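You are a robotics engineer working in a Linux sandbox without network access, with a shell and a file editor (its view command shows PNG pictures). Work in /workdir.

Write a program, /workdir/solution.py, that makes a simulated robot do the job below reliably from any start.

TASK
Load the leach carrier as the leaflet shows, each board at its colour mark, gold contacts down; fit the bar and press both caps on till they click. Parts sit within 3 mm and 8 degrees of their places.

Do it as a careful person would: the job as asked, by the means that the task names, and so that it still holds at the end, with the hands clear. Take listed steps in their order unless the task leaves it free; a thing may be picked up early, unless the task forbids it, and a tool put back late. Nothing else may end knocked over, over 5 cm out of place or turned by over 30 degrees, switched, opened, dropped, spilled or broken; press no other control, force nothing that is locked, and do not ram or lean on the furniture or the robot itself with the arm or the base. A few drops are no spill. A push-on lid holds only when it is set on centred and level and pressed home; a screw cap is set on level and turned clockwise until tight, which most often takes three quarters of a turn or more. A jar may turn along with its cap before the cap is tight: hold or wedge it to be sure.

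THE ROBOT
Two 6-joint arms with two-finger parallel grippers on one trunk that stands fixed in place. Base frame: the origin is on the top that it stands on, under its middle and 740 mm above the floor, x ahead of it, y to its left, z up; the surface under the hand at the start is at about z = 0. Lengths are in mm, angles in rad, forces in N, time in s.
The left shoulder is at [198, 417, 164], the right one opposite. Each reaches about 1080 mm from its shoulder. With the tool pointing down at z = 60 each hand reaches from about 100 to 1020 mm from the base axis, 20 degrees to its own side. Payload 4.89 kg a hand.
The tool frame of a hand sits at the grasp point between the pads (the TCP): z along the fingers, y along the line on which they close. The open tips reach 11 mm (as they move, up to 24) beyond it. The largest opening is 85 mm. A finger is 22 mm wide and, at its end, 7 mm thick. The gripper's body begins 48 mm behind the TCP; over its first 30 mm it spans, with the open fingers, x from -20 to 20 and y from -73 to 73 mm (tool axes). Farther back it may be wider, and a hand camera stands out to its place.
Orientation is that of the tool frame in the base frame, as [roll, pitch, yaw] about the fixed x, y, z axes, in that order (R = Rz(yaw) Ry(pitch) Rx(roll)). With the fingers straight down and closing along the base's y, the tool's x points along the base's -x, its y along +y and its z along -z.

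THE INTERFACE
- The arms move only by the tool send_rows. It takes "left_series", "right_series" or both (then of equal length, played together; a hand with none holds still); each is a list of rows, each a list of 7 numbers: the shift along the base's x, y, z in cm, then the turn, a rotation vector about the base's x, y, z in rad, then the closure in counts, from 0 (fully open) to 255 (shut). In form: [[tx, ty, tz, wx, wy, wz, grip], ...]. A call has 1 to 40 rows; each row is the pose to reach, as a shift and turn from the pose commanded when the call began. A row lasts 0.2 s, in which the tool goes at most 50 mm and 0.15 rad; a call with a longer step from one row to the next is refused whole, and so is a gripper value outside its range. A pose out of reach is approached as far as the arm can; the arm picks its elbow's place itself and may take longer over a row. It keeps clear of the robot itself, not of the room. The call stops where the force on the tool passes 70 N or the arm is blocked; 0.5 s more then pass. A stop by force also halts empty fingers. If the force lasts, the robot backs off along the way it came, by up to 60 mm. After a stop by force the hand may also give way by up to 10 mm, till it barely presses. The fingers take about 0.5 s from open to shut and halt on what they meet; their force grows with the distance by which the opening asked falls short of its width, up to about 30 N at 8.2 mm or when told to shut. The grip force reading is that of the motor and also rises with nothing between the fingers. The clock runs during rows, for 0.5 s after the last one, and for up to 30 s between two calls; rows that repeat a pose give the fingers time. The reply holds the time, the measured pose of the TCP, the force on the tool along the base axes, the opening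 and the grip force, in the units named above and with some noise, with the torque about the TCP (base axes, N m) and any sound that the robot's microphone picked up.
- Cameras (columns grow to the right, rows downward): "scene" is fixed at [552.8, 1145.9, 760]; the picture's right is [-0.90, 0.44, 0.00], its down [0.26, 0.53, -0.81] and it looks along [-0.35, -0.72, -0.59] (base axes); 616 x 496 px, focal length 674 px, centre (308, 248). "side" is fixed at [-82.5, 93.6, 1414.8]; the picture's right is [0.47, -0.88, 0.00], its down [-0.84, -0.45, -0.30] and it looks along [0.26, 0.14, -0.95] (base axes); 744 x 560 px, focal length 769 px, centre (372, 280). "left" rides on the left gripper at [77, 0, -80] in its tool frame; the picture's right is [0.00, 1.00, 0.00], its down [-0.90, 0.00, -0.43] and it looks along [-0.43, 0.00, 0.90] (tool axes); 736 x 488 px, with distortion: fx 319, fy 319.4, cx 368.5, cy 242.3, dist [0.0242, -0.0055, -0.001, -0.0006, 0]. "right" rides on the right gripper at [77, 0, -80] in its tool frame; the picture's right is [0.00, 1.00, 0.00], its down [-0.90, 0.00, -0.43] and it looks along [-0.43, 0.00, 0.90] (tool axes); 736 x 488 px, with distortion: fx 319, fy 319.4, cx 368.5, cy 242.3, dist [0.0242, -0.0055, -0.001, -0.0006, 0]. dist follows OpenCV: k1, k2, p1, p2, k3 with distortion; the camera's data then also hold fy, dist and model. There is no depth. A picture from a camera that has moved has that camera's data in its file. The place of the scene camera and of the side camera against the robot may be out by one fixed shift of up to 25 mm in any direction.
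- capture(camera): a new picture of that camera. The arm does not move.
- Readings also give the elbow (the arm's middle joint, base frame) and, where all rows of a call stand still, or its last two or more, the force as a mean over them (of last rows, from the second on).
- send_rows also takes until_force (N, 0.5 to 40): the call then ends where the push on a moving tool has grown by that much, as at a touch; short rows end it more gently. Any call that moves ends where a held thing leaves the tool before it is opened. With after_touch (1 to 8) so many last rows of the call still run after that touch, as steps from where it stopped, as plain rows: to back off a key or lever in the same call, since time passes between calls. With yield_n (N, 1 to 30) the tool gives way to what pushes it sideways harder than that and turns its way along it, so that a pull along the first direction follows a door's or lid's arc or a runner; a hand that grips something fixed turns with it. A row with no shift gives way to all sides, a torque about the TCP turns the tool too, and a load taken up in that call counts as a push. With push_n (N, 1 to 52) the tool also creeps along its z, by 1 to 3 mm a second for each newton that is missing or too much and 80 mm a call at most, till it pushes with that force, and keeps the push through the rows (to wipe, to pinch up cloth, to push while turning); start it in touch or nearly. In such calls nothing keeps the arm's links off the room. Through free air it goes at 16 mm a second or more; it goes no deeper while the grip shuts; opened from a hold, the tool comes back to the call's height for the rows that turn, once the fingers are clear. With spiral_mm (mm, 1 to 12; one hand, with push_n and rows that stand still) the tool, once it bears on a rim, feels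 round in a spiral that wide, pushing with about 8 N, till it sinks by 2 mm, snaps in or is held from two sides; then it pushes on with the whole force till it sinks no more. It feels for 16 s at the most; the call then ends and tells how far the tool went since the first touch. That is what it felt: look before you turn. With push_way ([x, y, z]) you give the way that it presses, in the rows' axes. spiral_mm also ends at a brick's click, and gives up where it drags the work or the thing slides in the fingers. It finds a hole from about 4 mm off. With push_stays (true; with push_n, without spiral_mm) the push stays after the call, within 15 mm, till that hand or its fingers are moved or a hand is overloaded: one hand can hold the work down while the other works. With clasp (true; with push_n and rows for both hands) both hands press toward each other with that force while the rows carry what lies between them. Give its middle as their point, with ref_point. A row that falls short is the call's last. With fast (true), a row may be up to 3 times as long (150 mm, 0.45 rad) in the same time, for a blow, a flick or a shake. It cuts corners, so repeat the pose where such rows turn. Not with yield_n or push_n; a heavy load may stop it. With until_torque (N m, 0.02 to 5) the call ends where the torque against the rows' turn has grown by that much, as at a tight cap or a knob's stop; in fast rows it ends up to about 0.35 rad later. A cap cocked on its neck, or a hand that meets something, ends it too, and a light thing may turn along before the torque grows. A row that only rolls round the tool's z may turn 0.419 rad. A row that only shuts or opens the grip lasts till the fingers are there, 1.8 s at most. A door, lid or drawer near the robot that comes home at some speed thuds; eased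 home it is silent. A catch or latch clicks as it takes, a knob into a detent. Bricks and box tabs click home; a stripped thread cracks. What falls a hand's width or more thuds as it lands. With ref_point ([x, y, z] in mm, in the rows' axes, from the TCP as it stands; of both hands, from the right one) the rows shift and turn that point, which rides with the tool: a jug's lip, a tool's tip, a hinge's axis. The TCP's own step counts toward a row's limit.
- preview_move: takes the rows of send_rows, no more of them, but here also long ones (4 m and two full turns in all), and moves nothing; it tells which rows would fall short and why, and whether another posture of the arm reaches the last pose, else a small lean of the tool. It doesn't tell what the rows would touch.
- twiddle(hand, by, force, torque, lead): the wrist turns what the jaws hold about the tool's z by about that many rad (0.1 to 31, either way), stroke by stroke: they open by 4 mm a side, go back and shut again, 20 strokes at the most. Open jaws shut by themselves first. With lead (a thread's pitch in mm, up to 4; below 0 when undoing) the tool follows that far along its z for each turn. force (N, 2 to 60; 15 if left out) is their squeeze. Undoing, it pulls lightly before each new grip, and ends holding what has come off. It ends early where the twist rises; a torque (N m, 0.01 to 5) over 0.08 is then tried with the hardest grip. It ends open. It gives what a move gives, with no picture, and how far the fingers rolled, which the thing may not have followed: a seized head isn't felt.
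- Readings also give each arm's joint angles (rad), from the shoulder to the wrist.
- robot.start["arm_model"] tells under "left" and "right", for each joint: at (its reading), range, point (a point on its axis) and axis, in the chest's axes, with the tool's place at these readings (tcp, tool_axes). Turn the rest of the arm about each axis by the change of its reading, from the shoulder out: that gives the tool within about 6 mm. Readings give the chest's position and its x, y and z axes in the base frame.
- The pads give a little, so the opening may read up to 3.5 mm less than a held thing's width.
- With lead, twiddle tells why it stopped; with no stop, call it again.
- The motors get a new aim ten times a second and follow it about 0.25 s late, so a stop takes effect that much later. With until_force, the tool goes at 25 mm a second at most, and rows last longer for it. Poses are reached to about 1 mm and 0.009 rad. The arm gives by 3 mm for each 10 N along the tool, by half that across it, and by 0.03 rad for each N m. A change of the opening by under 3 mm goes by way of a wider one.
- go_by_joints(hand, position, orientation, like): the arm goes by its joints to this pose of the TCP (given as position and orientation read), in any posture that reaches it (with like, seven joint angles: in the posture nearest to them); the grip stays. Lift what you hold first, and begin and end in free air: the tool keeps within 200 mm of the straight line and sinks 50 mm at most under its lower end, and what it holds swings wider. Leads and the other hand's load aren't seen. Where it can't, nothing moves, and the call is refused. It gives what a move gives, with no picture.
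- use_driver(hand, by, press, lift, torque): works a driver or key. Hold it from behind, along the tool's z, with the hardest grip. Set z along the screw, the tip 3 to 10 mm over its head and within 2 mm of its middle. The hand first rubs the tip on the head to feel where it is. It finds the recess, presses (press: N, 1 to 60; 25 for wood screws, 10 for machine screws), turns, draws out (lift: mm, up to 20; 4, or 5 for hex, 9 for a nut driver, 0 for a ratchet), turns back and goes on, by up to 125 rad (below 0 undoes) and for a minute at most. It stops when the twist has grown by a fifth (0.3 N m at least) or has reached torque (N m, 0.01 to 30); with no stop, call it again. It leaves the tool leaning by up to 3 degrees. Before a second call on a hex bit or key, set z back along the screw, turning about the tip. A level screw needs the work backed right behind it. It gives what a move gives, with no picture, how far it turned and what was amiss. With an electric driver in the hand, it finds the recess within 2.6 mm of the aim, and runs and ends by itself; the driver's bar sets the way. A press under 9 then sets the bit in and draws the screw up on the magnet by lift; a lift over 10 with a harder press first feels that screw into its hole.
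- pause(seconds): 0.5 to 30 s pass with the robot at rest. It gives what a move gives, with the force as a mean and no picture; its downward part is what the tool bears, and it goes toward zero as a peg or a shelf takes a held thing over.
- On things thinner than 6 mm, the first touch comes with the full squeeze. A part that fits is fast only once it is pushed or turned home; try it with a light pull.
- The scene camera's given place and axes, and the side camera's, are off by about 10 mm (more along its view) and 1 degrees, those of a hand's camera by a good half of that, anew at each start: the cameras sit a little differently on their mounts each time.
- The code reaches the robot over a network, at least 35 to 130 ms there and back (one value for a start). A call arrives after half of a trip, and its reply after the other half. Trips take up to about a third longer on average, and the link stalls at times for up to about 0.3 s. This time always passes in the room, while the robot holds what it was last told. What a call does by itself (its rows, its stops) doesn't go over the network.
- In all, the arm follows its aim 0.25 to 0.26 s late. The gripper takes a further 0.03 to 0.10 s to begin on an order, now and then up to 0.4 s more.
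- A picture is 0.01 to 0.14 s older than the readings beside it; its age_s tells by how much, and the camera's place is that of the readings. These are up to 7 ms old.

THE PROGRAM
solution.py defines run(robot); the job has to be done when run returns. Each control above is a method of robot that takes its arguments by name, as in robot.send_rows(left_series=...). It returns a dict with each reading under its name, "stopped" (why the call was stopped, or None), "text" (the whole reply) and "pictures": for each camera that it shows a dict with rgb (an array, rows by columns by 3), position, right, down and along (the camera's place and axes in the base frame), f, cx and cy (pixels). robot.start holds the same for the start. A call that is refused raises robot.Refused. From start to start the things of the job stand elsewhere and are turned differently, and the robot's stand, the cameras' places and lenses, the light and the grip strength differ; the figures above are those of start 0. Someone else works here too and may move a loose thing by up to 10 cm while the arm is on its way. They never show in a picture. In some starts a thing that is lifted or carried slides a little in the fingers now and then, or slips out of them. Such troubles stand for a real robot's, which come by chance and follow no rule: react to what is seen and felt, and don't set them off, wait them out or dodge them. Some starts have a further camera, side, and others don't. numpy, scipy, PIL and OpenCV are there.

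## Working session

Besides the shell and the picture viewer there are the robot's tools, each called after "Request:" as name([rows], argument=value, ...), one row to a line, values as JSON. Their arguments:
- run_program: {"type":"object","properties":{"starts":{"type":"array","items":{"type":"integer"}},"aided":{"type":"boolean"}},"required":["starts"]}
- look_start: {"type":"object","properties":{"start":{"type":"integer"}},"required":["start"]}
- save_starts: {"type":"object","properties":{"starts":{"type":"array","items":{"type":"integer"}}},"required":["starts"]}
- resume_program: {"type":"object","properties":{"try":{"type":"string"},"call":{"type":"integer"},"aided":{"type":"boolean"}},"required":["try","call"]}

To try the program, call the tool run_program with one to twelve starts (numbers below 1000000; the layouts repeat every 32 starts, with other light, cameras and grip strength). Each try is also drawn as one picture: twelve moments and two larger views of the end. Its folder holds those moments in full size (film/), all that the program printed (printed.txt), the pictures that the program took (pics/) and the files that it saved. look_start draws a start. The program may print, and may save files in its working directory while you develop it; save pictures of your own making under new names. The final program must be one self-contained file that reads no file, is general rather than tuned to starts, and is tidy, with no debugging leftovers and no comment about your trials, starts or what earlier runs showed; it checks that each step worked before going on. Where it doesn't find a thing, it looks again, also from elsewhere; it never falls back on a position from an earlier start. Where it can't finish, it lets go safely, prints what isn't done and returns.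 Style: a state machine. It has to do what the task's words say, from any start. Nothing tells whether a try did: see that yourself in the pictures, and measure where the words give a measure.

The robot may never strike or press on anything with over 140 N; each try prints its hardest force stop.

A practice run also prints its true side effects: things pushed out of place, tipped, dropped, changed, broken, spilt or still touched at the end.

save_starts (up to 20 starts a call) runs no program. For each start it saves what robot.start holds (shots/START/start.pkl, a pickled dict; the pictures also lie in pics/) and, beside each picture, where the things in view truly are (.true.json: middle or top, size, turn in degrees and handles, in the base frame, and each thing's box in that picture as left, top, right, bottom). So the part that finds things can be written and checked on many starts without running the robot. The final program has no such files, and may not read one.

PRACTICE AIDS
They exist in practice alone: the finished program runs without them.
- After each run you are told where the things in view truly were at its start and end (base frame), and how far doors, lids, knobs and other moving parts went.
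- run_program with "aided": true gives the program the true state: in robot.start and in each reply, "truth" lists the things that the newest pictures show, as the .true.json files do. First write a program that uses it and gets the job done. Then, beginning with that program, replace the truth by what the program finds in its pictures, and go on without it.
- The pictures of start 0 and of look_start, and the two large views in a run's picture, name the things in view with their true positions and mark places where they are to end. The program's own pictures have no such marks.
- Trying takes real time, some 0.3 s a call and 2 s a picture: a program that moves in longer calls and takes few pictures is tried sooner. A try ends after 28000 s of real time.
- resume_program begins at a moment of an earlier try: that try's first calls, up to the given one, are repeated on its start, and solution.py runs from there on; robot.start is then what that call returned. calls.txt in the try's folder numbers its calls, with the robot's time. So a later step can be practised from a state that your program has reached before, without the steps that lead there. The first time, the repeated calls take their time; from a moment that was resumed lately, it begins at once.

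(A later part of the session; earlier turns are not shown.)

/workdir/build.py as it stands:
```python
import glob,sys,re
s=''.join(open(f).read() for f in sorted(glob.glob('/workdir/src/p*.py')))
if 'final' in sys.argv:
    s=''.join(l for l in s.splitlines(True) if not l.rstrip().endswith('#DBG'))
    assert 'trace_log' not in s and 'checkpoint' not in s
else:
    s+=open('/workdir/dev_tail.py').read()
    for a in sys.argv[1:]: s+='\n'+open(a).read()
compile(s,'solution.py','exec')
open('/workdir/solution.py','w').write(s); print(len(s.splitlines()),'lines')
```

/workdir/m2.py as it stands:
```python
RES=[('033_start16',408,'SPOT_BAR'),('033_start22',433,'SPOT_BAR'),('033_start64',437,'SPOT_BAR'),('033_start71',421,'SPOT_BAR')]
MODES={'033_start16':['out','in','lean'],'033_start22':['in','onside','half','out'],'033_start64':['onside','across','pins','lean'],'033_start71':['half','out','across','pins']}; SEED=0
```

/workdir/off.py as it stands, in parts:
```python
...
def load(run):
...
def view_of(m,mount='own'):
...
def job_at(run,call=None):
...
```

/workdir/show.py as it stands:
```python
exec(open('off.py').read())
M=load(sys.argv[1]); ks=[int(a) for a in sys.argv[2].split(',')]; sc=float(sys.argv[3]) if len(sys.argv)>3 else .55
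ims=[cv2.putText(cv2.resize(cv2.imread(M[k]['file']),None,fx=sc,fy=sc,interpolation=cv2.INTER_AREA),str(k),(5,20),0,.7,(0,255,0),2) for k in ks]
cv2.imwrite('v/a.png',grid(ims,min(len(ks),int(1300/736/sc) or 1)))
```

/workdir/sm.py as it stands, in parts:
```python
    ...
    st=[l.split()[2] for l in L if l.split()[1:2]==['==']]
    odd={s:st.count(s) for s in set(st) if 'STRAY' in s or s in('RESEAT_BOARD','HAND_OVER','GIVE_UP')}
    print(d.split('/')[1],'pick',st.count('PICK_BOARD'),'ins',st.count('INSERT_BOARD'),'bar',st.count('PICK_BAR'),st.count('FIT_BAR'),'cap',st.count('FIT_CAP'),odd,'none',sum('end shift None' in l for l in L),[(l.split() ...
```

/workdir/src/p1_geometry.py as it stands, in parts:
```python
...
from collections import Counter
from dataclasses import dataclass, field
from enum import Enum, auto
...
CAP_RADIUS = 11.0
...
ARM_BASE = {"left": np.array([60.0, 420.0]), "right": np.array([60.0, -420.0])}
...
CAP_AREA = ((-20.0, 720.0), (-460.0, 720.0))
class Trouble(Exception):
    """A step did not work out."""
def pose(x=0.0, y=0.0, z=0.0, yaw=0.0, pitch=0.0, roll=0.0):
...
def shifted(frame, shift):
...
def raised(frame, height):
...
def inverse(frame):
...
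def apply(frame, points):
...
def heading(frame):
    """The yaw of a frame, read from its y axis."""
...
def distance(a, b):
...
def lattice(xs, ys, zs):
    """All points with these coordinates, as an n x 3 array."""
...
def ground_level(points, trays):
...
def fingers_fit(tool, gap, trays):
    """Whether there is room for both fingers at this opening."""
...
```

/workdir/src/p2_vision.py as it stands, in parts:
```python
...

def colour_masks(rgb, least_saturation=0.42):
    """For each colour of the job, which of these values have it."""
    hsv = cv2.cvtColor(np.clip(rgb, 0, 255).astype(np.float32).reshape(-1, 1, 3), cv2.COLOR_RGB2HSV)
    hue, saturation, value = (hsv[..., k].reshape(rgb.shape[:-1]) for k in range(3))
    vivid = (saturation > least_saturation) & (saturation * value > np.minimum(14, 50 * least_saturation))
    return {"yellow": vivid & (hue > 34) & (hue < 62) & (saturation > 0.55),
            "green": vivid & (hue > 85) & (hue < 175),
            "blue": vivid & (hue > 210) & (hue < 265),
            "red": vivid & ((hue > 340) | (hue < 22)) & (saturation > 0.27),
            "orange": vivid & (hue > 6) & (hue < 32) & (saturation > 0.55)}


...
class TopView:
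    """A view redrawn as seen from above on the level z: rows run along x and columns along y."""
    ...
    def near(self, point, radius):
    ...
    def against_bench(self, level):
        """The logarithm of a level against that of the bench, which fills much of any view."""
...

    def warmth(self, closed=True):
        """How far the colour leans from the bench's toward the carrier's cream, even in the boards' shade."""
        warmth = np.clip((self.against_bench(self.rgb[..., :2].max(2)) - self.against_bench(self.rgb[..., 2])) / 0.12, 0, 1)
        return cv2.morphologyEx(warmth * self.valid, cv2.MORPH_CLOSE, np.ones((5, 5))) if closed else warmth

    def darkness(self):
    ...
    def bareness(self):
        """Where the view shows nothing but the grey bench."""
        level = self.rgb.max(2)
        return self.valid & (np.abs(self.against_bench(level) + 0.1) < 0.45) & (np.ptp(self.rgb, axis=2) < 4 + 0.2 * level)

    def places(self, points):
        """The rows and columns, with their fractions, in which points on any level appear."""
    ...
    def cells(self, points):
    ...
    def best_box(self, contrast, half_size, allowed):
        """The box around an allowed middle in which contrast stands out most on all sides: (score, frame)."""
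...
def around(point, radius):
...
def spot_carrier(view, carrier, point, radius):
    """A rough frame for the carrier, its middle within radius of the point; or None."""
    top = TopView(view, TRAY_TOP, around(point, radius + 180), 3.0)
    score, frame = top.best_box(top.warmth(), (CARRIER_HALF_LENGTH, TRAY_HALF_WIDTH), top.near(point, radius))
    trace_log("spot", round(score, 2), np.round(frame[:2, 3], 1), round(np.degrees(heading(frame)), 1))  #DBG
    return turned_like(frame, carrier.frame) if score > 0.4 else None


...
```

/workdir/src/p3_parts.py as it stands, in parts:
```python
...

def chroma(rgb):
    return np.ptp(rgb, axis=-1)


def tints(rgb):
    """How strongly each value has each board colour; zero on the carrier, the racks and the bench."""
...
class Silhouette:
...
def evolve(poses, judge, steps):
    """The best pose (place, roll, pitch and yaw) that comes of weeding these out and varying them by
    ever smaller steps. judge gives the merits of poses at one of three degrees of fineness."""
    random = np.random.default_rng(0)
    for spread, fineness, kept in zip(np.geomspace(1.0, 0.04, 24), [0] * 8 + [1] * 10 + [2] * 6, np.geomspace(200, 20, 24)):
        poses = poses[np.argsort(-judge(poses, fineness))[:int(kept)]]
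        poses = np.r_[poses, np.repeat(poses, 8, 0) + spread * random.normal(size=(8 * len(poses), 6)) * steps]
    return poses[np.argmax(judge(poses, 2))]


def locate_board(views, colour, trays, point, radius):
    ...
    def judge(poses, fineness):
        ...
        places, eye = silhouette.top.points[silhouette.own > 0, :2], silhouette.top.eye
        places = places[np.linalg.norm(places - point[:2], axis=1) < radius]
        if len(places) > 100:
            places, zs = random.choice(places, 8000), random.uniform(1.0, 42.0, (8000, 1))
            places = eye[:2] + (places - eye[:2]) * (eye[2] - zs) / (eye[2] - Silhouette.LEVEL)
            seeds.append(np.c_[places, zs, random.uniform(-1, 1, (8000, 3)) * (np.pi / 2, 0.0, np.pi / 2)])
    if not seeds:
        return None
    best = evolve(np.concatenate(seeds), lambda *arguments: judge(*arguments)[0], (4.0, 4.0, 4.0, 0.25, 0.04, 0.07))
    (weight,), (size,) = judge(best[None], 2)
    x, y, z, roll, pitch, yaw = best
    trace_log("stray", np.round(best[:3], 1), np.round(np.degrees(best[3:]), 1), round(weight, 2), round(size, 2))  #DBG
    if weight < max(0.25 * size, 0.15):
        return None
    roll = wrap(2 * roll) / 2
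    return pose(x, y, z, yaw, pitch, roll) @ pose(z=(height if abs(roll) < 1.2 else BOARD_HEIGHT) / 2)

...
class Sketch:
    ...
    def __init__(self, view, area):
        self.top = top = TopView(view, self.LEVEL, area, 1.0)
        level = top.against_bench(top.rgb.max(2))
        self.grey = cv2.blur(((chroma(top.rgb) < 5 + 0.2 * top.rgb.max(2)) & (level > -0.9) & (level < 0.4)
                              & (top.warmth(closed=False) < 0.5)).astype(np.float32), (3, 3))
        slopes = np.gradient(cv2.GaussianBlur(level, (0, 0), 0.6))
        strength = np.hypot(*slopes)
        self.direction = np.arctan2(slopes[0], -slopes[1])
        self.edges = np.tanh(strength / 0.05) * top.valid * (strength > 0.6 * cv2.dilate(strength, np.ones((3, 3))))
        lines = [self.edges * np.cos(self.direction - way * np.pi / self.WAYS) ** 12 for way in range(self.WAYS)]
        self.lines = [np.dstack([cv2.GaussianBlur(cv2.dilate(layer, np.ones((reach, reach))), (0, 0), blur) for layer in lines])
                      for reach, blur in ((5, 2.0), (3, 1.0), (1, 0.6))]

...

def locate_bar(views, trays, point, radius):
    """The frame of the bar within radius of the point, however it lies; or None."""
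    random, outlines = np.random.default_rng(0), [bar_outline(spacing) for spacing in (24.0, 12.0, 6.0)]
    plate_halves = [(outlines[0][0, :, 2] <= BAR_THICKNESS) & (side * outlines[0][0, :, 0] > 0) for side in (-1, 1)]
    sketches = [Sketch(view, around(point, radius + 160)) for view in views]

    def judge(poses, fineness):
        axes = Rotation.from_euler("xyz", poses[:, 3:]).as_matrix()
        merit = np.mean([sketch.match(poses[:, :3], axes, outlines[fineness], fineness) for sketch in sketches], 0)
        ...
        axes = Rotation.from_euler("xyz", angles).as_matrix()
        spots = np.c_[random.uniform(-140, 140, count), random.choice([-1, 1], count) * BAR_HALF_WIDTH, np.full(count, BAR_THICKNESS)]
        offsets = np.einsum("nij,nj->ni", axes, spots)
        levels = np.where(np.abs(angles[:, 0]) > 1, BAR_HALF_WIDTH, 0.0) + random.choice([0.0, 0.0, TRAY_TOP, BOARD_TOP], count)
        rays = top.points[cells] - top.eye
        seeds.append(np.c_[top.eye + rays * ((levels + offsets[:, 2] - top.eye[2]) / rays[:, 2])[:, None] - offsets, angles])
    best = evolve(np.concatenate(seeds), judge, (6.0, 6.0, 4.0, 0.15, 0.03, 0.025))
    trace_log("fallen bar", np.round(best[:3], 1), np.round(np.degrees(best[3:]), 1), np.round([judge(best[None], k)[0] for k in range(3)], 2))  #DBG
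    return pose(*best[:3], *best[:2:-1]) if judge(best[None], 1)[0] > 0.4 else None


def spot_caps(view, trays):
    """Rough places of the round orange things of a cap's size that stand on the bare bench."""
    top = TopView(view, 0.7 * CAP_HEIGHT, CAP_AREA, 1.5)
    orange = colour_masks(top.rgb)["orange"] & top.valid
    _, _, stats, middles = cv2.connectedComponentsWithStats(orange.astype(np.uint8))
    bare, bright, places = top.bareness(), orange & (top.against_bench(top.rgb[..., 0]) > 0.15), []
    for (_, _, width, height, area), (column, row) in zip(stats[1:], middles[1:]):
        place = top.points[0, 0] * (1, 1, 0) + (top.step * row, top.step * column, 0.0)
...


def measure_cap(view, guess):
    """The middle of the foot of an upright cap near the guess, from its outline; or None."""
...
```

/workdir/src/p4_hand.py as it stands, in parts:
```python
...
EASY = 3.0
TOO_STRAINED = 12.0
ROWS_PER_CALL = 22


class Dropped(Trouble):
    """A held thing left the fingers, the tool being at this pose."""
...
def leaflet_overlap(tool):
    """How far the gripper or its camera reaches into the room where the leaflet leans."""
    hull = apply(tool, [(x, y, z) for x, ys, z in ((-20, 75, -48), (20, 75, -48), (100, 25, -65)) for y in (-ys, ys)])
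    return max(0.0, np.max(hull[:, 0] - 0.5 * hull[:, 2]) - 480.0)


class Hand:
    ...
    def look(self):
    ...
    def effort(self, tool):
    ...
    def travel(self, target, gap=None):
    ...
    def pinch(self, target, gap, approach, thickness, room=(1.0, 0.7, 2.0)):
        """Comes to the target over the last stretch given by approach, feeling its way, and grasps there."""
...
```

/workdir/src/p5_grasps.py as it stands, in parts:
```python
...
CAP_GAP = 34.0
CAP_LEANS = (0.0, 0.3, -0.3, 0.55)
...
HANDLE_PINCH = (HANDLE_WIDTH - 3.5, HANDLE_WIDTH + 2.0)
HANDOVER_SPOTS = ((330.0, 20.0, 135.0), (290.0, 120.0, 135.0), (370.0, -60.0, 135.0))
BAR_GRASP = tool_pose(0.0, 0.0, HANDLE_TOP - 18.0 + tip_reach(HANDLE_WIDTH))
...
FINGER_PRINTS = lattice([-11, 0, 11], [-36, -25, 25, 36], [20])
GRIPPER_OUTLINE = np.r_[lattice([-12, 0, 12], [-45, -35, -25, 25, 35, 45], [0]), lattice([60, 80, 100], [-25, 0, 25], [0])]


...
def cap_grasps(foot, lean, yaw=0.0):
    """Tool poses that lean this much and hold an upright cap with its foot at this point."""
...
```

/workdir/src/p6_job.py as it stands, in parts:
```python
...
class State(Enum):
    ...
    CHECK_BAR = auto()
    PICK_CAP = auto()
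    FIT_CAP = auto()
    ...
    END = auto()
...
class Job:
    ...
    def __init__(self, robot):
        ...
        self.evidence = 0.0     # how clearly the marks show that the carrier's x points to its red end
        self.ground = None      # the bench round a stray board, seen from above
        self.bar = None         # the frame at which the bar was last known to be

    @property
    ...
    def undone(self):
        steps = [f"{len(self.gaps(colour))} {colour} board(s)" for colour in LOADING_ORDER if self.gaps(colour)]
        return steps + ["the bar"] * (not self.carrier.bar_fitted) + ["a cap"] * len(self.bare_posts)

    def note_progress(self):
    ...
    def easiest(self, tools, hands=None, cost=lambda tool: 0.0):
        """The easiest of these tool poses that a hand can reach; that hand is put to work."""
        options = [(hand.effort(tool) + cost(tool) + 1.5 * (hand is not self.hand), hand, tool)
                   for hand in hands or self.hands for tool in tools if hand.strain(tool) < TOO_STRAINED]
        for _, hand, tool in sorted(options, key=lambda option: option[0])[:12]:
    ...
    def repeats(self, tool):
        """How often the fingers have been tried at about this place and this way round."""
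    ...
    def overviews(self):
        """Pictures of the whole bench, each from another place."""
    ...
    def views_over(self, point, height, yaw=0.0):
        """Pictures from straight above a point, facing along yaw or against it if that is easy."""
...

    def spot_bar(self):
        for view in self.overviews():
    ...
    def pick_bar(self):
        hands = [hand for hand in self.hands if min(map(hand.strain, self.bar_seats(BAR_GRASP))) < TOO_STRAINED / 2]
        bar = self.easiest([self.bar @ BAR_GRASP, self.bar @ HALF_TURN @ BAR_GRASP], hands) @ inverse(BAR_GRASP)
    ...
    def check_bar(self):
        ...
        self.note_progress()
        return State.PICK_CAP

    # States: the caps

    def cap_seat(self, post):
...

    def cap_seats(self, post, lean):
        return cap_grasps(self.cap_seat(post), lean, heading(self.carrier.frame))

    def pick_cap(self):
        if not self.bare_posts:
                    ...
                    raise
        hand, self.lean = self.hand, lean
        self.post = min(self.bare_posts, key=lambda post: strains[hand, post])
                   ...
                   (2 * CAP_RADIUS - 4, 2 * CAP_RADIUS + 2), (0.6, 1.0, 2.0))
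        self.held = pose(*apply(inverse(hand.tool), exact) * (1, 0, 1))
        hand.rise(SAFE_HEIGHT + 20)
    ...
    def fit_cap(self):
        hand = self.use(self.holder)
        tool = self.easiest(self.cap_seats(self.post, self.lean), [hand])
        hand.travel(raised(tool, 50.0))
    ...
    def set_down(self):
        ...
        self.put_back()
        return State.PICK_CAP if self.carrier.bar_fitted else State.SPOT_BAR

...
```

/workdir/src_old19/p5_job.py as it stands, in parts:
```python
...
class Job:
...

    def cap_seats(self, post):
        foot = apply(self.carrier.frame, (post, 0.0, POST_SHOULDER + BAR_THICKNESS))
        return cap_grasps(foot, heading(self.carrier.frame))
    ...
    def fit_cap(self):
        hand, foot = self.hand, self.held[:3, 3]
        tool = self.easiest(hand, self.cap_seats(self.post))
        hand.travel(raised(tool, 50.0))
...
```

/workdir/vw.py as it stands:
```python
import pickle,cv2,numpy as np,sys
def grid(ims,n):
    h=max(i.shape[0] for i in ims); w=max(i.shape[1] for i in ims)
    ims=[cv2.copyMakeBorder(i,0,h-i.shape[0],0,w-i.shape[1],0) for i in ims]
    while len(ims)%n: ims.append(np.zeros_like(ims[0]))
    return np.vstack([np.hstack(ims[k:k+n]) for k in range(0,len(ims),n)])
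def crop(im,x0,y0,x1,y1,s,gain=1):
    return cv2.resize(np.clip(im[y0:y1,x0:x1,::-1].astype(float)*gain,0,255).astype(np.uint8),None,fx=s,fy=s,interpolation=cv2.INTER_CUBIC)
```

```bash
cd /workdir; for d in runs/03[0346]_start*; do echo -n "$(basename $d): "; grep -E "^ *[0-9.]+ cap \[" $d/log.txt | awk '{printf "%s %s %s | ", $3,$4,$5}' | cut -c1-90; echo; done | grep -v '^$'
```

```text
030_start32: 
030_start33: [468.1 437.51 0. | [ 213.8 -218.82 | 
030_start35: [488.03 377.6 0. | [ 393.93 -222.11 | 
030_start36: [191.18 360.83 0. | 
030_start37: [203.62 389.54 0. | [198.1 -73.85 0. | 
030_start39: [253.31 379.07 0. | [461.29 -20.18 0. | 
030_start40: [408.36 418.43 0. | [ 436.67 -141.14 | 
030_start41: [478.75 353.45 0. | [ 427.32 -229.68 | 
030_start42: [328.11 480.59 0. | [ 407.2 -234.2 | 
030_start45: 
030_start46: [372.2 398.46 0. | [448.75 -26.64 0. | 
030_start47: [481.25 320.5 0. | [ 168.57 -115.19 | [ 231.36 -159.65 | 
033_start16: [359.32 129.37 0. | [ 141.35 -113.47 | 
033_start17: [478.55 330.07 0. | [500.44 66.07 0. | 
033_start18: [169.26 237.29 0. | [ 418.03 -139.98 | 
033_start19: [477.61 354.56 0. | [ 482.67 -165.74 | 
033_start20: 
033_start21: [489.87 391.21 0. | [475.58 -31.71 0. | 
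033_start22: [167.96 304.49 0. | [ 144.85 -128.61 | 
033_start23: [173.68 382.03 0. | [173.37 382.04 0. | [ 507.16 -138.55 | 
033_start64: [433.33 486.86 0. | [528.49 3.56 0. | 
033_start68: [190.54 360.22 0. | [182.36 157.8 0. | 
033_start71: [252.94 378.96 0. | [462.25 -19.81 0. | [381.05 -27.53 0. | 
033_start77: [297.82 482.79 0. | [ 479.05 -106.8 | 
034_start17: 
034_start20: 
034_start23: 
036_start13: 
036_start14: [371.4 397.95 0. | [448.11 -26.87 0. | 
036_start15: [481.39 320.99 0. | [ 168.72 -115.1 | 
036_start24: [178.84 349.33 0. | [409.66 -74.46 0. | 
036_start25: [397.93 244.46 0. | [ 209.18 -236.86 | 
036_start26: [525.82 480.09 0. | [ 492.55 -158.41 | [ 492.62 -158.18 | [ 492.39 -158.65 | [ 492.42 -158
036_start27: [509.81 227.8 0. | [349.6 -33.39 0. | 
036_start28: [516.35 401.33 0. | [ 475.91 -143.71 | 
036_start29: [ 260.71 -165.42 | [ 261.72 -167.74 | [454.79 200.55 0. | 
036_start30: [448.28 438.13 0. | [439.03 311.18 0. | 
036_start31: [186.92 138.89 0. | [ 444.34 -175.74 | 
036_start55: [173.41 381.28 0. | [ 507.29 -138.32 | 
```

```bash
cd /workdir; cp -r src src_old41; python3 - <<'E'
import re
def sub(f,a,b,n=1):
    s=open(f).read(); assert s.count(a)>=1,(f,a); 
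    if n==1: assert s.count(a)==1,(f,a,s.count(a))
    open(f,'w').write(s.replace(a,b))
V,P,H,G,J=['src/'+n for n in('p2_vision.py','p3_parts.py','p4_hand.py','p5_grasps.py','p6_job.py')]
sub(V,'''    def warmth(self, closed=True):
        """How far the colour leans from the bench's toward the carrier's cream, even in the boards' shade."""
        warmth = np.clip((self.against_bench(self.rgb[..., :2].max(2)) - self.against_bench(self.rgb[..., 2])) / 0.12, 0, 1)
        return cv2.morphologyEx(warmth * self.valid, cv2.MORPH_CLOSE, np.ones((5, 5))) if closed else warmth
''','''    def warmth(self):
        """How far the colour leans from the bench's toward the carrier's cream, even in the boards' shade."""
        lean = self.against_bench(self.rgb[..., :2].max(2)) - self.against_bench(self.rgb[..., 2])
        return np.clip(lean / 0.12, 0, 1)
''')
sub(V,'''        """Where the view shows nothing but the grey bench."""
        level = self.rgb.max(2)
        return self.valid & (np.abs(self.against_bench(level) + 0.1) < 0.45) & (np.ptp(self.rgb, axis=2) < 4 + 0.2 * level)
''','''        """Where the view shows nothing but the grey bench."""
        level = self.rgb.max(2)
        grey = (chroma(self.rgb) < 4 + 0.2 * level) & (self.warmth() < 0.5)
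        return self.valid & grey & (np.abs(self.against_bench(level) + 0.1) < 0.45)
''')
sub(V,'''    score, frame = top.best_box(top.warmth(), (CARRIER''','''    cream = cv2.morphologyEx(top.warmth() * top.valid, cv2.MORPH_CLOSE, np.ones((5, 5)))
    score, frame = top.best_box(cream, (CARRIER''')
sub(P,'top.warmth(closed=False)','top.warmth()')
sub(P,'''def chroma(rgb):
    return np.ptp(rgb, axis=-1)


''','')
sub(V,'''def colour_masks(''','''def chroma(rgb):
    return np.ptp(rgb, axis=-1)


def colour_masks(''')
sub(H,'''    hull = apply(tool, [(x, y, z) for x, ys, z in ((-20, 75, -48), (20, 75, -48), (100, 25, -65)) for y in (-ys, ys)])
    return max(0.0, np.max(hull[:, 0] - 0.5 * hull[:, 2]) - 480.0)
''','''    x, y, z = apply(tool, np.r_[GRIPPER_BODY, GRIPPER_CAMERA]).T
    return np.max(np.minimum(x - 0.5 * z - 480.0, 340.0 - np.abs(y - 230.0)), initial=0.0)
''')
sub(H,'''ROWS_PER_CALL = 22
''','''ROWS_PER_CALL = 22
GRIPPER_BODY = lattice([-20, 20], [-75, -55, 55, 75], [-48])
GRIPPER_CAMERA = lattice([70, 100], [-25, 25], [-65])
''')
sub(G,'''GRIPPER_OUTLINE = np.r_[lattice([-12, 0, 12], [-45, -35, -25, 25, 35, 45], [0]), lattice([60, 80, 100], [-25, 0, 25], [0])]
''','''GRIPPER_HULL = np.r_[lattice([-14, 14], [-34, -24, 24, 34], [15]), lattice([-20, 20], [-62, -45, 45, 62], [-20]),
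                     GRIPPER_BODY, GRIPPER_CAMERA]
''')
s=open(J).read()
a=s.index('    def pick_cap(self):'); b=s.index('        hand, self.lean = self.hand, lean')
s=s[:a]+'''    def seek_cap(self):
        if not self.bare_posts:
            return State.WITHDRAW
        for view in self.overviews():
            places = spot_caps(view, self.trays)[:len(self.bare_posts)]
            if places:
                self.cap = max(places, key=lambda place: distance(place, ARM_BASE["right"]))
                self.ground = TopView(next(self.views_over(self.cap, 330), view), 0.0, around(self.cap, 240), 3.0)
                return State.PICK_CAP
        raise Trouble("no cap is to be seen")

    def choose_cap_grasp(self):
        """The tool pose at the cap that is clearest of other things; chooses the hand, its lean and the post too."""
        ground = self.ground
        crowded = ground.valid & ~ground.bareness() & ~ground.near(self.cap, 20)
        crowded &= ground_level(ground.points, self.trays) == 0

        def cost(tool):
            crowding = crowded[ground.cells(apply(tool, GRIPPER_HULL))].mean()
            return 60 * crowding + 20 * (not fingers_fit(tool, CAP_GAP, self.trays)) + 8 * self.repeats(tool)

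        for self.lean in CAP_LEANS:
            strains = {(hand, post): min(map(hand.strain, self.cap_seats(post))) for hand in self.hands
                       for post in self.bare_posts}
            hands = [hand for hand in self.hands if any(strains[hand, post] < STRAINED for post in self.bare_posts)]
            with suppress(Trouble):
                tool = self.easiest(cap_grasps(self.cap, self.lean), hands, cost)
                self.post = min(self.bare_posts, key=lambda post: strains[self.hand, post])
                trace_log("CAP GRASP", self.hand.name, self.lean, round(np.degrees(heading(tool))), round(cost(tool), 1), round(self.hand.effort(tool), 1))  #DBG
                return tool
        raise Trouble("no hand can bring a cap to a post")

    def pick_cap(self):
        tool, hand = self.choose_cap_grasp(), self.hand
        self.tried.append(tool)
        hand.travel(raised(tool, 70.0), 60.0)
        exact = measure_cap(hand.look(), self.cap)
        if exact is None:
            raise Trouble("a cap is not where it was")
        hand.pinch(shifted(tool, exact - self.cap), CAP_GAP, (0.0, 0.0, -18.0), CAP_PINCH, (0.6, 1.0, 2.0))
'''+s[s.index('        self.held = pose(*apply(inverse(hand.tool), exact)'):]
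s=s.replace('''    def cap_seats(self, post, lean):
        return cap_grasps(self.cap_seat(post), lean,''','''    def cap_seats(self, post):
        return cap_grasps(self.cap_seat(post), self.lean,''').replace('self.cap_seats(self.post, self.lean)','self.cap_seats(self.post)')
s=s.replace('SPOT_BAR','SEEK_BAR').replace('def spot_bar(self)','def seek_bar(self)')
s=s.replace('    PICK_CAP = auto()','    SEEK_CAP = auto()\n    PICK_CAP = auto()')
s=s.replace('return State.PICK_CAP\n\n','return State.SEEK_CAP\n\n').replace('State.PICK_CAP if','State.SEEK_CAP if')
s=s.replace('TOO_STRAINED / 2','STRAINED')
s=s.replace('''        return steps + ["the bar"] * (not self.carrier.bar_fitted) + ["a cap"] * len(self.bare_posts)
''','''        if not self.carrier.bar_fitted:
            steps.append("the bar")
        if self.bare_posts:
            steps.append(f"{len(self.bare_posts)} cap(s)")
        return steps
''')
s=s.replace('''        self.ground = None      # the bench round a stray board, seen from above
        self.bar = None         # the frame at which the bar was last known to be
''','''        self.ground = None      # the bench round a stray board or a cap, seen from above
        self.bar = None         # the frame at which the bar was last known to be
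        self.cap = None         # the rough place of the cap that is next
''')
open(J,'w').write(s)
sub(H,'TOO_STRAINED = 12.0','STRAINED = 6.0\nTOO_STRAINED = 12.0')
sub(G,'HANDOVER_SPOTS =','CAP_PINCH = (2 * CAP_RADIUS - 4.0, 2 * CAP_RADIUS + 2.0)\nHANDOVER_SPOTS =')
sub('src/p1_geometry.py','from dataclasses','from contextlib import suppress\nfrom dataclasses')
E
grep -n "PICK_CAP\|SEEK_CAP" src/p6_job.py; sed -i 's/SPOT_BAR/SEEK_BAR/g' m2.py e12.py; sed -i "s/'HAND_OVER','GIVE_UP'/'FIND_BAR','LIFT_BAR','SET_DOWN','GIVE_UP'/" sm.py; python3 build.py
cat > t22.py <<'E'
exec(open('off.py').read())
trace_log=lambda *a:None
old=lambda self:self.valid & (np.abs(self.against_bench(self.rgb.max(2)) + 0.1) < 0.45) & (np.ptp(self.rgb, axis=2) < 4 + 0.2 * self.rgb.max(2))
new=TopView.bareness
ims=[]
for d in sorted(glob.glob('runs/03[036]_start*')):
    r=d[5:8]+':'+d.split('start')[1]; M=load(r)
    for m in M:
        if 'overviews' in m['by'] and 'pick_cap' in m['by']:
            job=job_at(r,m['call']); v=view_of(m); res=[]
            for f in (old,new):
                TopView.bareness=f; res.append([tuple(np.round(p[:2])) for p in spot_caps(v,job.trays)])
            top=TopView(v,0.0,CAP_AREA,3.0); o,n=old(top),new(top)
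            if res[0]!=res[1] or n.sum()<0.85*o.sum(): print(r,m['k'],res,round(n.sum()/o.sum(),2))
            if r in sys.argv[1:] and len(job.bare_posts)==1 and len(ims)<6 and (not ims or last!=r):
                im=top.rgb.copy(); im[o&~n]=(255,0,255); im[~top.valid]=0; ims.append(im[::-1,::-1,::-1].astype(np.uint8)); last=r
cv2.imwrite('v/a.png',grid(ims,3))
E
export OMP_NUM_THREADS=1 OPENBLAS_NUM_THREADS=1; python3 t22.py 036:26 033:19 030:35 030:42 036:31 036:25
```

```text
29:    SEEK_CAP = auto()
30:    PICK_CAP = auto()
678:        return State.SEEK_CAP
696:                return State.PICK_CAP
758:        return State.SEEK_CAP
778:        return State.SEEK_CAP if self.carrier.bar_fitted else State.SEEK_BAR
802:        return State.CHOOSE_BOARD if loading else State.SEEK_CAP if self.carrier.bar_fitted else State.FIND_BAR
2428 lines
030:33 64 [[(465.0, 437.0), (213.0, -218.0)], [(465.0, 437.0), (213.0, -218.0)]] 0.75
030:33 67 [[(213.0, -218.0)], [(213.0, -218.0)]] 0.75
030:35 60 [[(485.0, 376.0), (394.0, -222.0)], [(485.0, 376.0), (394.0, -222.0)]] 0.75
030:35 63 [[(394.0, -222.0)], [(394.0, -222.0)]] 0.75
030:36 60 [[(191.0, 359.0), (182.0, 158.0)], [(191.0, 359.0), (182.0, 158.0)]] 0.73
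030:36 62 [[(146.0, 337.0), (182.0, 158.0)], [(146.0, 337.0), (182.0, 158.0)]] 0.73
030:36 63 [[(145.0, 336.0), (181.0, 158.0)], [(145.0, 336.0), (181.0, 158.0)]] 0.73
030:36 64 [[(145.0, 336.0), (181.0, 158.0)], [(145.0, 336.0), (181.0, 158.0)]] 0.73
030:36 65 [[(145.0, 337.0), (181.0, 158.0)], [(145.0, 337.0), (181.0, 158.0)]] 0.73
030:36 66 [[(145.0, 336.0), (182.0, 158.0)], [(145.0, 336.0), (182.0, 158.0)]] 0.73
030:36 67 [[(146.0, 337.0), (182.0, 158.0)], [(146.0, 337.0), (182.0, 158.0)]] 0.73
030:36 68 [[(146.0, 337.0), (182.0, 158.0)], [(146.0, 337.0), (182.0, 158.0)]] 0.73
030:36 69 [[(181.0, 158.0), (145.0, 337.0)], [(181.0, 158.0), (145.0, 337.0)]] 0.73
030:36 70 [[(145.0, 337.0), (181.0, 158.0)], [(145.0, 337.0), (181.0, 158.0)]] 0.73
030:36 71 [[(146.0, 337.0), (182.0, 158.0)], [(146.0, 337.0), (182.0, 158.0)]] 0.73
030:36 72 [[(182.0, 158.0), (145.0, 337.0)], [(182.0, 158.0), (145.0, 337.0)]] 0.73
030:37 62 [[(198.0, -74.0), (203.0, 389.0)], [(198.0, -74.0), (203.0, 389.0)]] 0.73
030:37 65 [[(198.0, -75.0)], [(198.0, -75.0)]] 0.73
030:39 64 [[(251.0, 378.0), (459.0, -20.0)], [(251.0, 378.0), (459.0, -20.0)]] 0.75
030:39 67 [[(460.0, -20.0)], [(460.0, -20.0)]] 0.75
030:40 60 [[(407.0, 417.0), (437.0, -140.0)], [(407.0, 417.0), (437.0, -140.0)]] 0.78
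030:40 63 [[(436.0, -140.0)], [(436.0, -140.0)]] 0.78
030:41 68 [[(477.0, 353.0), (427.0, -229.0)], [(477.0, 353.0), (427.0, -229.0)]] 0.74
030:41 71 [[(427.0, -229.0)], [(427.0, -229.0)]] 0.74
030:42 68 [[(324.0, 478.0), (404.0, -230.0)], [(404.0, -230.0), (324.0, 478.0)]] 0.77
030:42 71 [[(404.0, -230.0)], [(404.0, -230.0)]] 0.76
030:46 64 [[(373.0, 396.0), (448.0, -28.0)], [(373.0, 396.0), (448.0, -28.0)]] 0.76
030:46 67 [[(449.0, -27.0)], [(449.0, -27.0)]] 0.76
030:47 64 [[(169.0, -115.0), (480.0, 320.0)], [(169.0, -115.0), (480.0, 320.0)]] 0.76
030:47 67 [[(169.0, -115.0)], [(169.0, -115.0)]] 0.77
030:47 69 [[(231.0, -159.0)], [(231.0, -159.0)]] 0.76
033:16 60 [[(360.0, 130.0), (143.0, -113.0)], [(360.0, 130.0), (143.0, -113.0)]] 0.74
033:16 63 [[(143.0, -113.0)], [(143.0, -113.0)]] 0.74
033:17 73 [[(476.0, 332.0), (498.0, 69.0)], [(476.0, 332.0), (498.0, 69.0)]] 0.75
033:17 76 [[(498.0, 69.0)], [(498.0, 69.0)]] 0.74
033:18 81 [[(170.0, 236.0), (418.0, -138.0)], [(170.0, 236.0), (418.0, -138.0)]] 0.81
033:18 84 [[(417.0, -139.0)], [(417.0, -139.0)]] 0.81
033:19 80 [[(475.0, 354.0), (482.0, -166.0)], [(475.0, 354.0), (482.0, -166.0)]] 0.74
033:19 83 [[(482.0, -166.0)], [(482.0, -166.0)]] 0.74
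033:21 87 [[(488.0, 389.0), (475.0, -33.0)], [(488.0, 389.0), (475.0, -33.0)]] 0.74
033:21 90 [[(474.0, -33.0)], [(474.0, -33.0)]] 0.74
033:22 65 [[(145.0, -127.0), (167.0, 304.0)], [(145.0, -127.0), (167.0, 304.0)]] 0.76
033:22 68 [[(145.0, -128.0)], [(145.0, -128.0)]] 0.76
033:23 85 [[(504.0, -138.0), (173.0, 382.0)], [(504.0, -138.0), (173.0, 382.0)]] 0.74
033:23 87 [[(173.0, 382.0), (504.0, -137.0)], [(173.0, 382.0), (504.0, -137.0)]] 0.74
033:23 90 [[(504.0, -137.0)], [(504.0, -137.0)]] 0.74
033:64 66 [[(431.0, 486.0), (527.0, 5.0)], [(431.0, 486.0), (527.0, 5.0)]] 0.82
033:64 69 [[(527.0, 5.0)], [(527.0, 5.0)]] 0.82
033:68 76 [[(192.0, 362.0), (182.0, 160.0)], [(192.0, 362.0), (182.0, 160.0)]] 0.75
033:68 79 [[(182.0, 160.0)], [(182.0, 160.0)]] 0.74
033:71 62 [[(253.0, 378.0), (461.0, -21.0)], [(253.0, 378.0), (461.0, -21.0)]] 0.75
033:71 65 [[(461.0, -21.0)], [(461.0, -21.0)]] 0.75
033:71 67 [[(381.0, -28.0)], [(381.0, -28.0)]] 0.75
033:77 67 [[(297.0, 482.0), (477.0, -107.0)], [(477.0, -107.0), (297.0, 482.0)]] 0.74
033:77 70 [[(477.0, -106.0)], [(477.0, -106.0)]] 0.73
036:14 65 [[(370.0, 396.0), (445.0, -27.0)], [(370.0, 396.0), (445.0, -27.0)]] 0.74
036:14 68 [[(445.0, -27.0)], [(445.0, -27.0)]] 0.74
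036:15 65 [[(168.0, -114.0), (478.0, 320.0)], [(168.0, -114.0), (478.0, 320.0)]] 0.76
036:15 68 [[(168.0, -114.0)], [(168.0, -114.0)]] 0.76
036:24 62 [[(178.0, 347.0), (410.0, -76.0)], [(178.0, 347.0), (410.0, -76.0)]] 0.82
036:24 65 [[(409.0, -75.0)], [(409.0, -75.0)]] 0.82
036:25 70 [[(397.0, 244.0), (209.0, -238.0)], [(397.0, 244.0), (209.0, -238.0)]] 0.74
036:25 73 [[(208.0, -238.0)], [(208.0, -238.0)]] 0.74
036:26 62 [[(522.0, 477.0), (489.0, -160.0)], [(522.0, 477.0), (489.0, -160.0)]] 0.81
036:26 65 [[(490.0, -160.0)], [(490.0, -160.0)]] 0.81
036:26 67 [[(489.0, -160.0)], [(489.0, -160.0)]] 0.8
036:26 69 [[(490.0, -160.0)], [(490.0, -160.0)]] 0.8
036:26 71 [[(489.0, -160.0)], [(489.0, -160.0)]] 0.8
036:26 73 [[(490.0, -160.0)], [(490.0, -160.0)]] 0.8
036:26 75 [[(490.0, -160.0)], [(490.0, -160.0)]] 0.8
036:26 77 [[(490.0, -160.0)], [(490.0, -160.0)]] 0.8
036:26 79 [[(489.0, -160.0)], [(489.0, -160.0)]] 0.8
036:26 81 [[(490.0, -160.0)], [(490.0, -160.0)]] 0.8
036:26 83 [[(490.0, -160.0)], [(490.0, -160.0)]] 0.8
036:26 85 [[(490.0, -160.0)], [(490.0, -160.0)]] 0.81
036:26 87 [[(490.0, -160.0)], [(490.0, -160.0)]] 0.8
036:27 66 [[(349.0, -33.0), (508.0, 228.0)], [(349.0, -33.0), (508.0, 228.0)]] 0.74
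036:27 69 [[(349.0, -33.0)], [(349.0, -33.0)]] 0.74
036:28 74 [[(473.0, -143.0), (512.0, 400.0)], [(473.0, -143.0), (512.0, 400.0)]] 0.73
036:28 77 [[(473.0, -144.0)], [(473.0, -144.0)]] 0.73
036:29 74 [[(178.0, -167.0)], [(178.0, -167.0)]] 0.75
036:29 76 [[(261.0, -168.0)], [(261.0, -168.0)]] 0.75
036:29 79 [[], []] 0.75
036:29 80 [[(454.0, 200.0)], [(454.0, 200.0)]] 0.65
036:30 63 [[(447.0, 437.0), (439.0, 309.0)], [(447.0, 437.0), (439.0, 309.0)]] 0.8
036:30 66 [[(439.0, 309.0)], [(439.0, 309.0)]] 0.79
036:31 63 [[(444.0, -176.0), (186.0, 138.0)], [(444.0, -176.0), (186.0, 138.0)]] 0.74
036:31 66 [[(444.0, -176.0)], [(444.0, -176.0)]] 0.75
036:55 63 [[(174.0, 381.0), (506.0, -138.0)], [(174.0, 381.0), (506.0, -138.0)]] 0.74
036:55 66 [[(506.0, -139.0)], [(506.0, -139.0)]] 0.74
```

View /workdir/v/a.png

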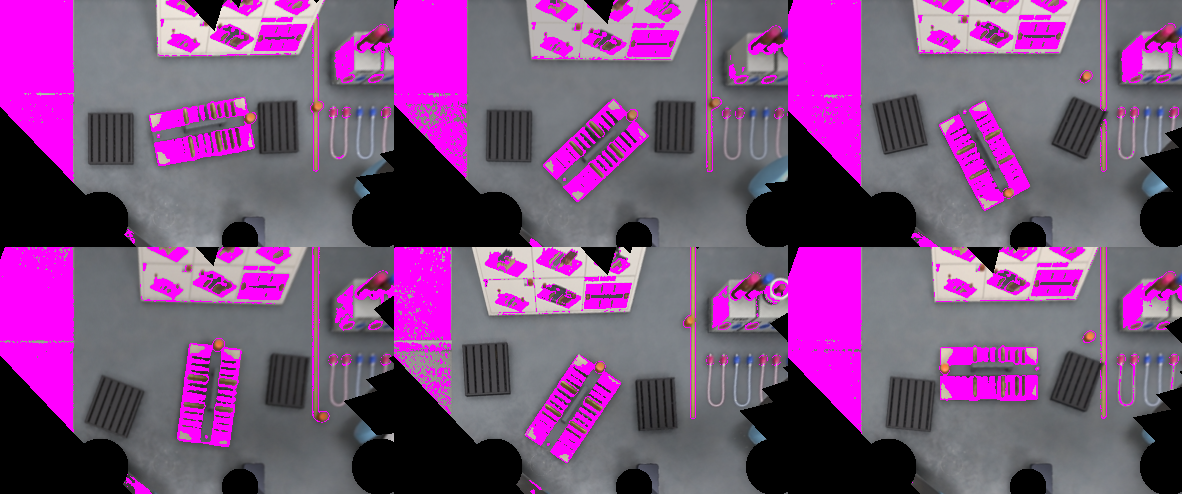

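```bash
cd /workdir; sed -i 's/& (self.warmth() < 0.5)$/\& (self.warmth() < 0.35)/' src/p2_vision.py; grep -n "warmth() <" src/*.py | cut -c1-150; ls -d runs/041*; cat e12.py | head -60; grep -nE "EMU|fallen bar|== |TROUBLE|TRUTH" runs/041_start16/log.txt | cut -c1-170 | tail -42
```

```text
src/p2_vision.py:201:        grey = (chroma(self.rgb) < 4 + 0.2 * level) & (self.warmth() < 0.35)
src/p3_parts.py:367:                              & (top.warmth() < 0.5)).astype(np.float32), (3, 3))
runs/041_start64
# emulated bar drops (dev only)
_fit_bar=Job.fit_bar; _ck=checkpoint; _E=dict(k=0)
def checkpoint(job,state):
    if state.name in('PICK_BAR','LIFT_BAR','CHECK_BAR','PASS_BAR'):
        for q in _D['truth'] or []:
            if 'bar' in q['name']: trace_log('   T',q['centre'],q['yaw'],q['tilt'],'est',apply(job.bar,(0,0,24)).round(1))
    _ck(job,state)
def fit_bar(job):
    modes=MODES[_D['res']]
    if _E['k']>=len(modes): return _fit_bar(job)
    mode=modes[_E['k']]; _E['k']+=1
    rng=_E.setdefault('rng',np.random.default_rng(int(abs(job.carrier.centre[0]))+SEED)); U=rng.uniform
    hand=job.use(job.holder); home=_E.setdefault('home',job.bar); job.note_progress(); trace_log('EMULATE',mode)
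    C=job.carrier.frame; s=rng.choice([-1,1])
    side=mode in('out','in','onside','across','lean')
    if mode in('out','in'):
        F=shifted(home,(18 if mode=='out' else -5,0,18))@pose(roll=np.sign(home[0,1])*(-1 if mode=='out' else 1)*1.6)
    if mode=='onside': F=C@pose(U(-30,30),s*U(24,30),57,U(-.02,.02),0,-1.6*s)
    if mode=='across': F=C@pose(U(-30,30),U(-20,20),57,s*U(.6,1.3),0,rng.choice([-1.6,1.6]))
    if mode=='lean': F=C@pose(U(-30,30),np.sign(C[0,1])*U(95,110),60,s*U(.4,.8),0,rng.choice([-1.6,1.6]))
    if mode=='half': F=C@pose(U(-40,40),np.sign(C[0,1])*U(60,110),U(70,90),U(-1,1),U(-.1,.1),U(-.4,.4))
    if mode=='pins': F=C@pose(U(-5,5),U(-6,6),U(70,95),U(-.05,.05),U(-.05,.05),U(-.2,.2))
    if mode=='way':
        a=U(.2,.9); F=pose(*(home[:2,3]*(1-a)+C[:2,3]*a),81,heading(home)+a*wrap(2*(heading(C)-heading(home)))/2,U(-.1,.1),U(-.4,.4))
    if side:
        if mode=='across' and rng.random()<.0: side=False
        best=None
        for e in (1,-1):
            EDGE=pose(0,e*15,4,roll=-e*np.pi/2); h=job.held@EDGE
            opts=[(job.partner.effort(f@g),f,g) for f in handover_frames(hand,h) for g in PLATE_GRASPS if abs(g[0,3]-inverse(h)[0,3])>24]
            c=min(o[0]+hand.effort(o[1]@inverse(h)) for o in opts)
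            if best is None or c<best[0]: best=c,h,opts,EDGE
        _,job.held,opts,EDGE=best; job.hand_over(opts,PLATE_PINCH); hand=job.hand; job.held=job.held@inverse(EDGE)
    tool=job.easiest([t for t in (F@inverse(job.held),F@HALF_TURN@inverse(job.held)) if t[2,2]<-.8],[hand]); hand.travel(raised(tool,50)); hand.move(tool)
    hand.set_gap(30); hand.move(raised(hand.tool,50),slack=50); raise Dropped(tool)
Job.fit_bar=fit_bargrep: runs/041_start16/log.txt: No such file or directory
```

```bash
cd /workdir; grep -nE "EMU|fallen bar|== |TROUBLE|   T |PIC " runs/041_start64/log.txt | cut -c1-150 | awk '/EMULATE lean/{f=1} f' | grep -v "PIC" | head -30;  grep -nE "EMU|fallen bar|PIC " runs/041_start64/log.txt | awk '/EMULATE lean/{f=1} f' | head -12 | cut -c1-130; cat t21.py
```

```text
184:  941.6 EMULATE lean
204:  969.4 TROUBLE FIT_BAR Dropped('a part slipped out of the fingers')
205:  969.4 == FIND_BAR after call 620
213:  982.5 fallen bar [257.4  24.9  14.2] [-10.8  -0.1   1.8] [0.44 0.36 0.18]
221: 1019.9 fallen bar [170.5 272.1  13.1] [13.4 -0.4 18.1] [0.32 0.3  0.16]
229: 1065.4 fallen bar [313.2  26.8  14.3] [-9.  -0.   1.3] [0.38 0.34 0.16]
236: 1106.2 fallen bar [122.4 257.4  10.4] [13.5  1.  18.5] [0.29 0.25 0.15]
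244: 1153.0 fallen bar [93.5 32.1  1.4] [-3.9 -0.3 -9.3] [0.36 0.3  0.14]
252: 1198.6 fallen bar [244.2 -12.6  19.3] [ -8.8  -1.3 -10.8] [0.38 0.3  0.14]
257: 1230.2 == SPOT_BAR after call 682
270: 1248.2 == FIND_BAR after call 697
278: 1262.7 fallen bar [170.7   9.1  27.4] [-108.2   -4.7  -10.2] [0.61 0.57 0.31]
286: 1300.8 fallen bar [170.8   8.6  28.1] [-112.1   -4.6  -10.2] [0.7  0.68 0.44]
287: 1300.8    T [176.0, 30.0, 20.0] 170.0 111 est [175.4  30.4  19.1]
288: 1300.8 == LIFT_BAR after call 717
298: 1332.1    T [176.0, 30.0, 20.0] 170.0 111 est [175.4  30.4  19.1]
299: 1332.1 == PASS_BAR after call 726
313: 1352.9 == FIT_BAR after call 738
339: 1375.3    T [201.0, 185.0, 64.0] 18.0 1 est [201.1 185.5  64.7]
340: 1375.3 == CHECK_BAR after call 753
363: 1401.3 == FIT_CAP after call 771
380: 1414.4 == PRESS_CAP after call 780
400: 1437.8 == FIT_CAP after call 795
425: 1457.9 == PRESS_CAP after call 808
433: 1465.0 == WITHDRAW after call 812
184:  941.6 EMULATE lean
189:  948.6 #606 PIC 23 left ['hand_over', 'fit_bar']
207:  971.2 #623 PIC 24 left ['views', 'views_around']
209:  975.5 #626 PIC 25 left ['views', 'views_around']
212:  982.5 #630 PIC 26 left ['views', 'views_around']
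213:  982.5 fallen bar [257.4  24.9  14.2] [-10.8  -0.1   1.8] [0.44 0.36 0.18]
215: 1008.5 #633 PIC 27 left ['views', 'views_around']
217: 1013.0 #636 PIC 28 left ['views', 'views_around']
220: 1019.9 #640 PIC 29 left ['views', 'views_around']
221: 1019.9 fallen bar [170.5 272.1  13.1] [13.4 -0.4 18.1] [0.32 0.3  0.16]
223: 1054.2 #643 PIC 30 left ['views', 'views_around']
225: 1058.5 #646 PIC 31 left ['views', 'views_around']
exec(open('off.py').read())
run=sys.argv[1]; M=load(run); ks=[int(k) for k in sys.argv[2].split(',')]; vs=[view_of(M[k]) for k in ks]
job=job_at(run,int(sys.argv[3])); p=np.array(eval(sys.argv[4])+(17,),float)
t=time.time(); F=locate_bar(vs,job.trays,p,110); print(time.time()-t)
if F is not None: print('centre',apply(F,(0,0,24)))
ims=[]
for k,v in zip(ks,vs):
    im=cv2.resize(cv2.imread(M[k]['file']),None,fx=3,fy=3,interpolation=cv2.INTER_CUBIC); c=v.project(p if F is None else F[:3,3])*3
    if F is not None:
        for q in v.project(apply(F,bar_outline(6.0)[0])): cv2.circle(im,tuple(((q+.5)*3).astype(int).tolist()),1,(0,0,255),-1)
    x,y=np.clip(c-(600,200),0,(1000,1060)).astype(int); ims.append(im[y:y+400,x:x+1200])
cv2.imwrite('v/a.png',np.vstack(ims[-2:]))
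```

```bash
cd /workdir; export OMP_NUM_THREADS=1 OPENBLAS_NUM_THREADS=1 MALLOC_TRIM_THRESHOLD_=1000000000 MALLOC_MMAP_THRESHOLD_=1000000000; cat > t23.py <<'E'
exec(open('off.py').read())
run='41:64'; M=load(run); job=job_at(run,620); print(job.bar[:3,3])
vs=[view_of(M[k]) for k in (24,25,26)]; p=np.array([*job.bar[:2,3],17.])
src=open('src/p3_parts.py').read(); a=src.index('def locate_bar'); b=src.index('def spot_caps'); code=src[a:b]
true=np.array([[170.8,8.6,28.1,*np.radians([-112.1,-4.6,-10.2])]])
def show(judge,seeds): print('true',[judge(true,k) for k in range(3)], 'best seeds',np.sort(judge(np.concatenate(seeds),0))[::-1][[0,10,100,199]])
for sd in range(3):
    exec(code.replace('default_rng(0)',f'default_rng({sd})').replace('    best = evolve','    show(judge,seeds)\n    best = evolve'))
    t=time.time(); locate_bar(vs,job.trays,p,110); print(time.time()-t)
E
python3 t23.py; python3 show.py 41:64 24,25,26 0.55
```

```text
[203.475  81.018  60.   ]
true [array([0.478]), array([0.352]), array([0.117])] best seeds [0.394 0.334 0.268 0.244]
    fallen bar [257.4  24.9  14.2] [-10.8  -0.1   1.8] [0.44 0.36 0.18]
24.11676788330078
true [array([0.478]), array([0.352]), array([0.117])] best seeds [0.378 0.344 0.276 0.245]
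    fallen bar [172.8  58.1  13.5] [61.4  0.3  0.6] [0.45 0.34 0.16]
17.609166383743286
true [array([0.478]), array([0.352]), array([0.117])] best seeds [0.403 0.329 0.273 0.248]
    fallen bar [270.6  25.1  14.5] [-11.    0.1   1.8] [0.42 0.38 0.19]
17.072927236557007
```

View /workdir/v/a.png

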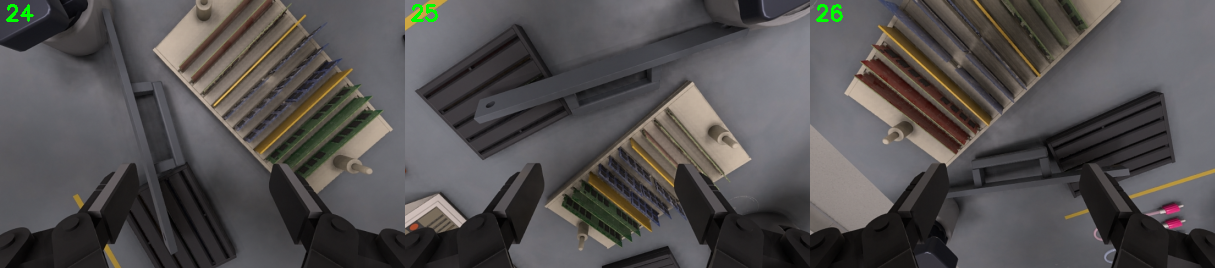

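```bash
cd /workdir; sed -i 's/judge(best\[None\], 1)\[0\] > 0.4 else/judge(best[None], 1)[0] > 0.44 else/' src/p3_parts.py; python3 build.py
```

```text
2428 lines
```

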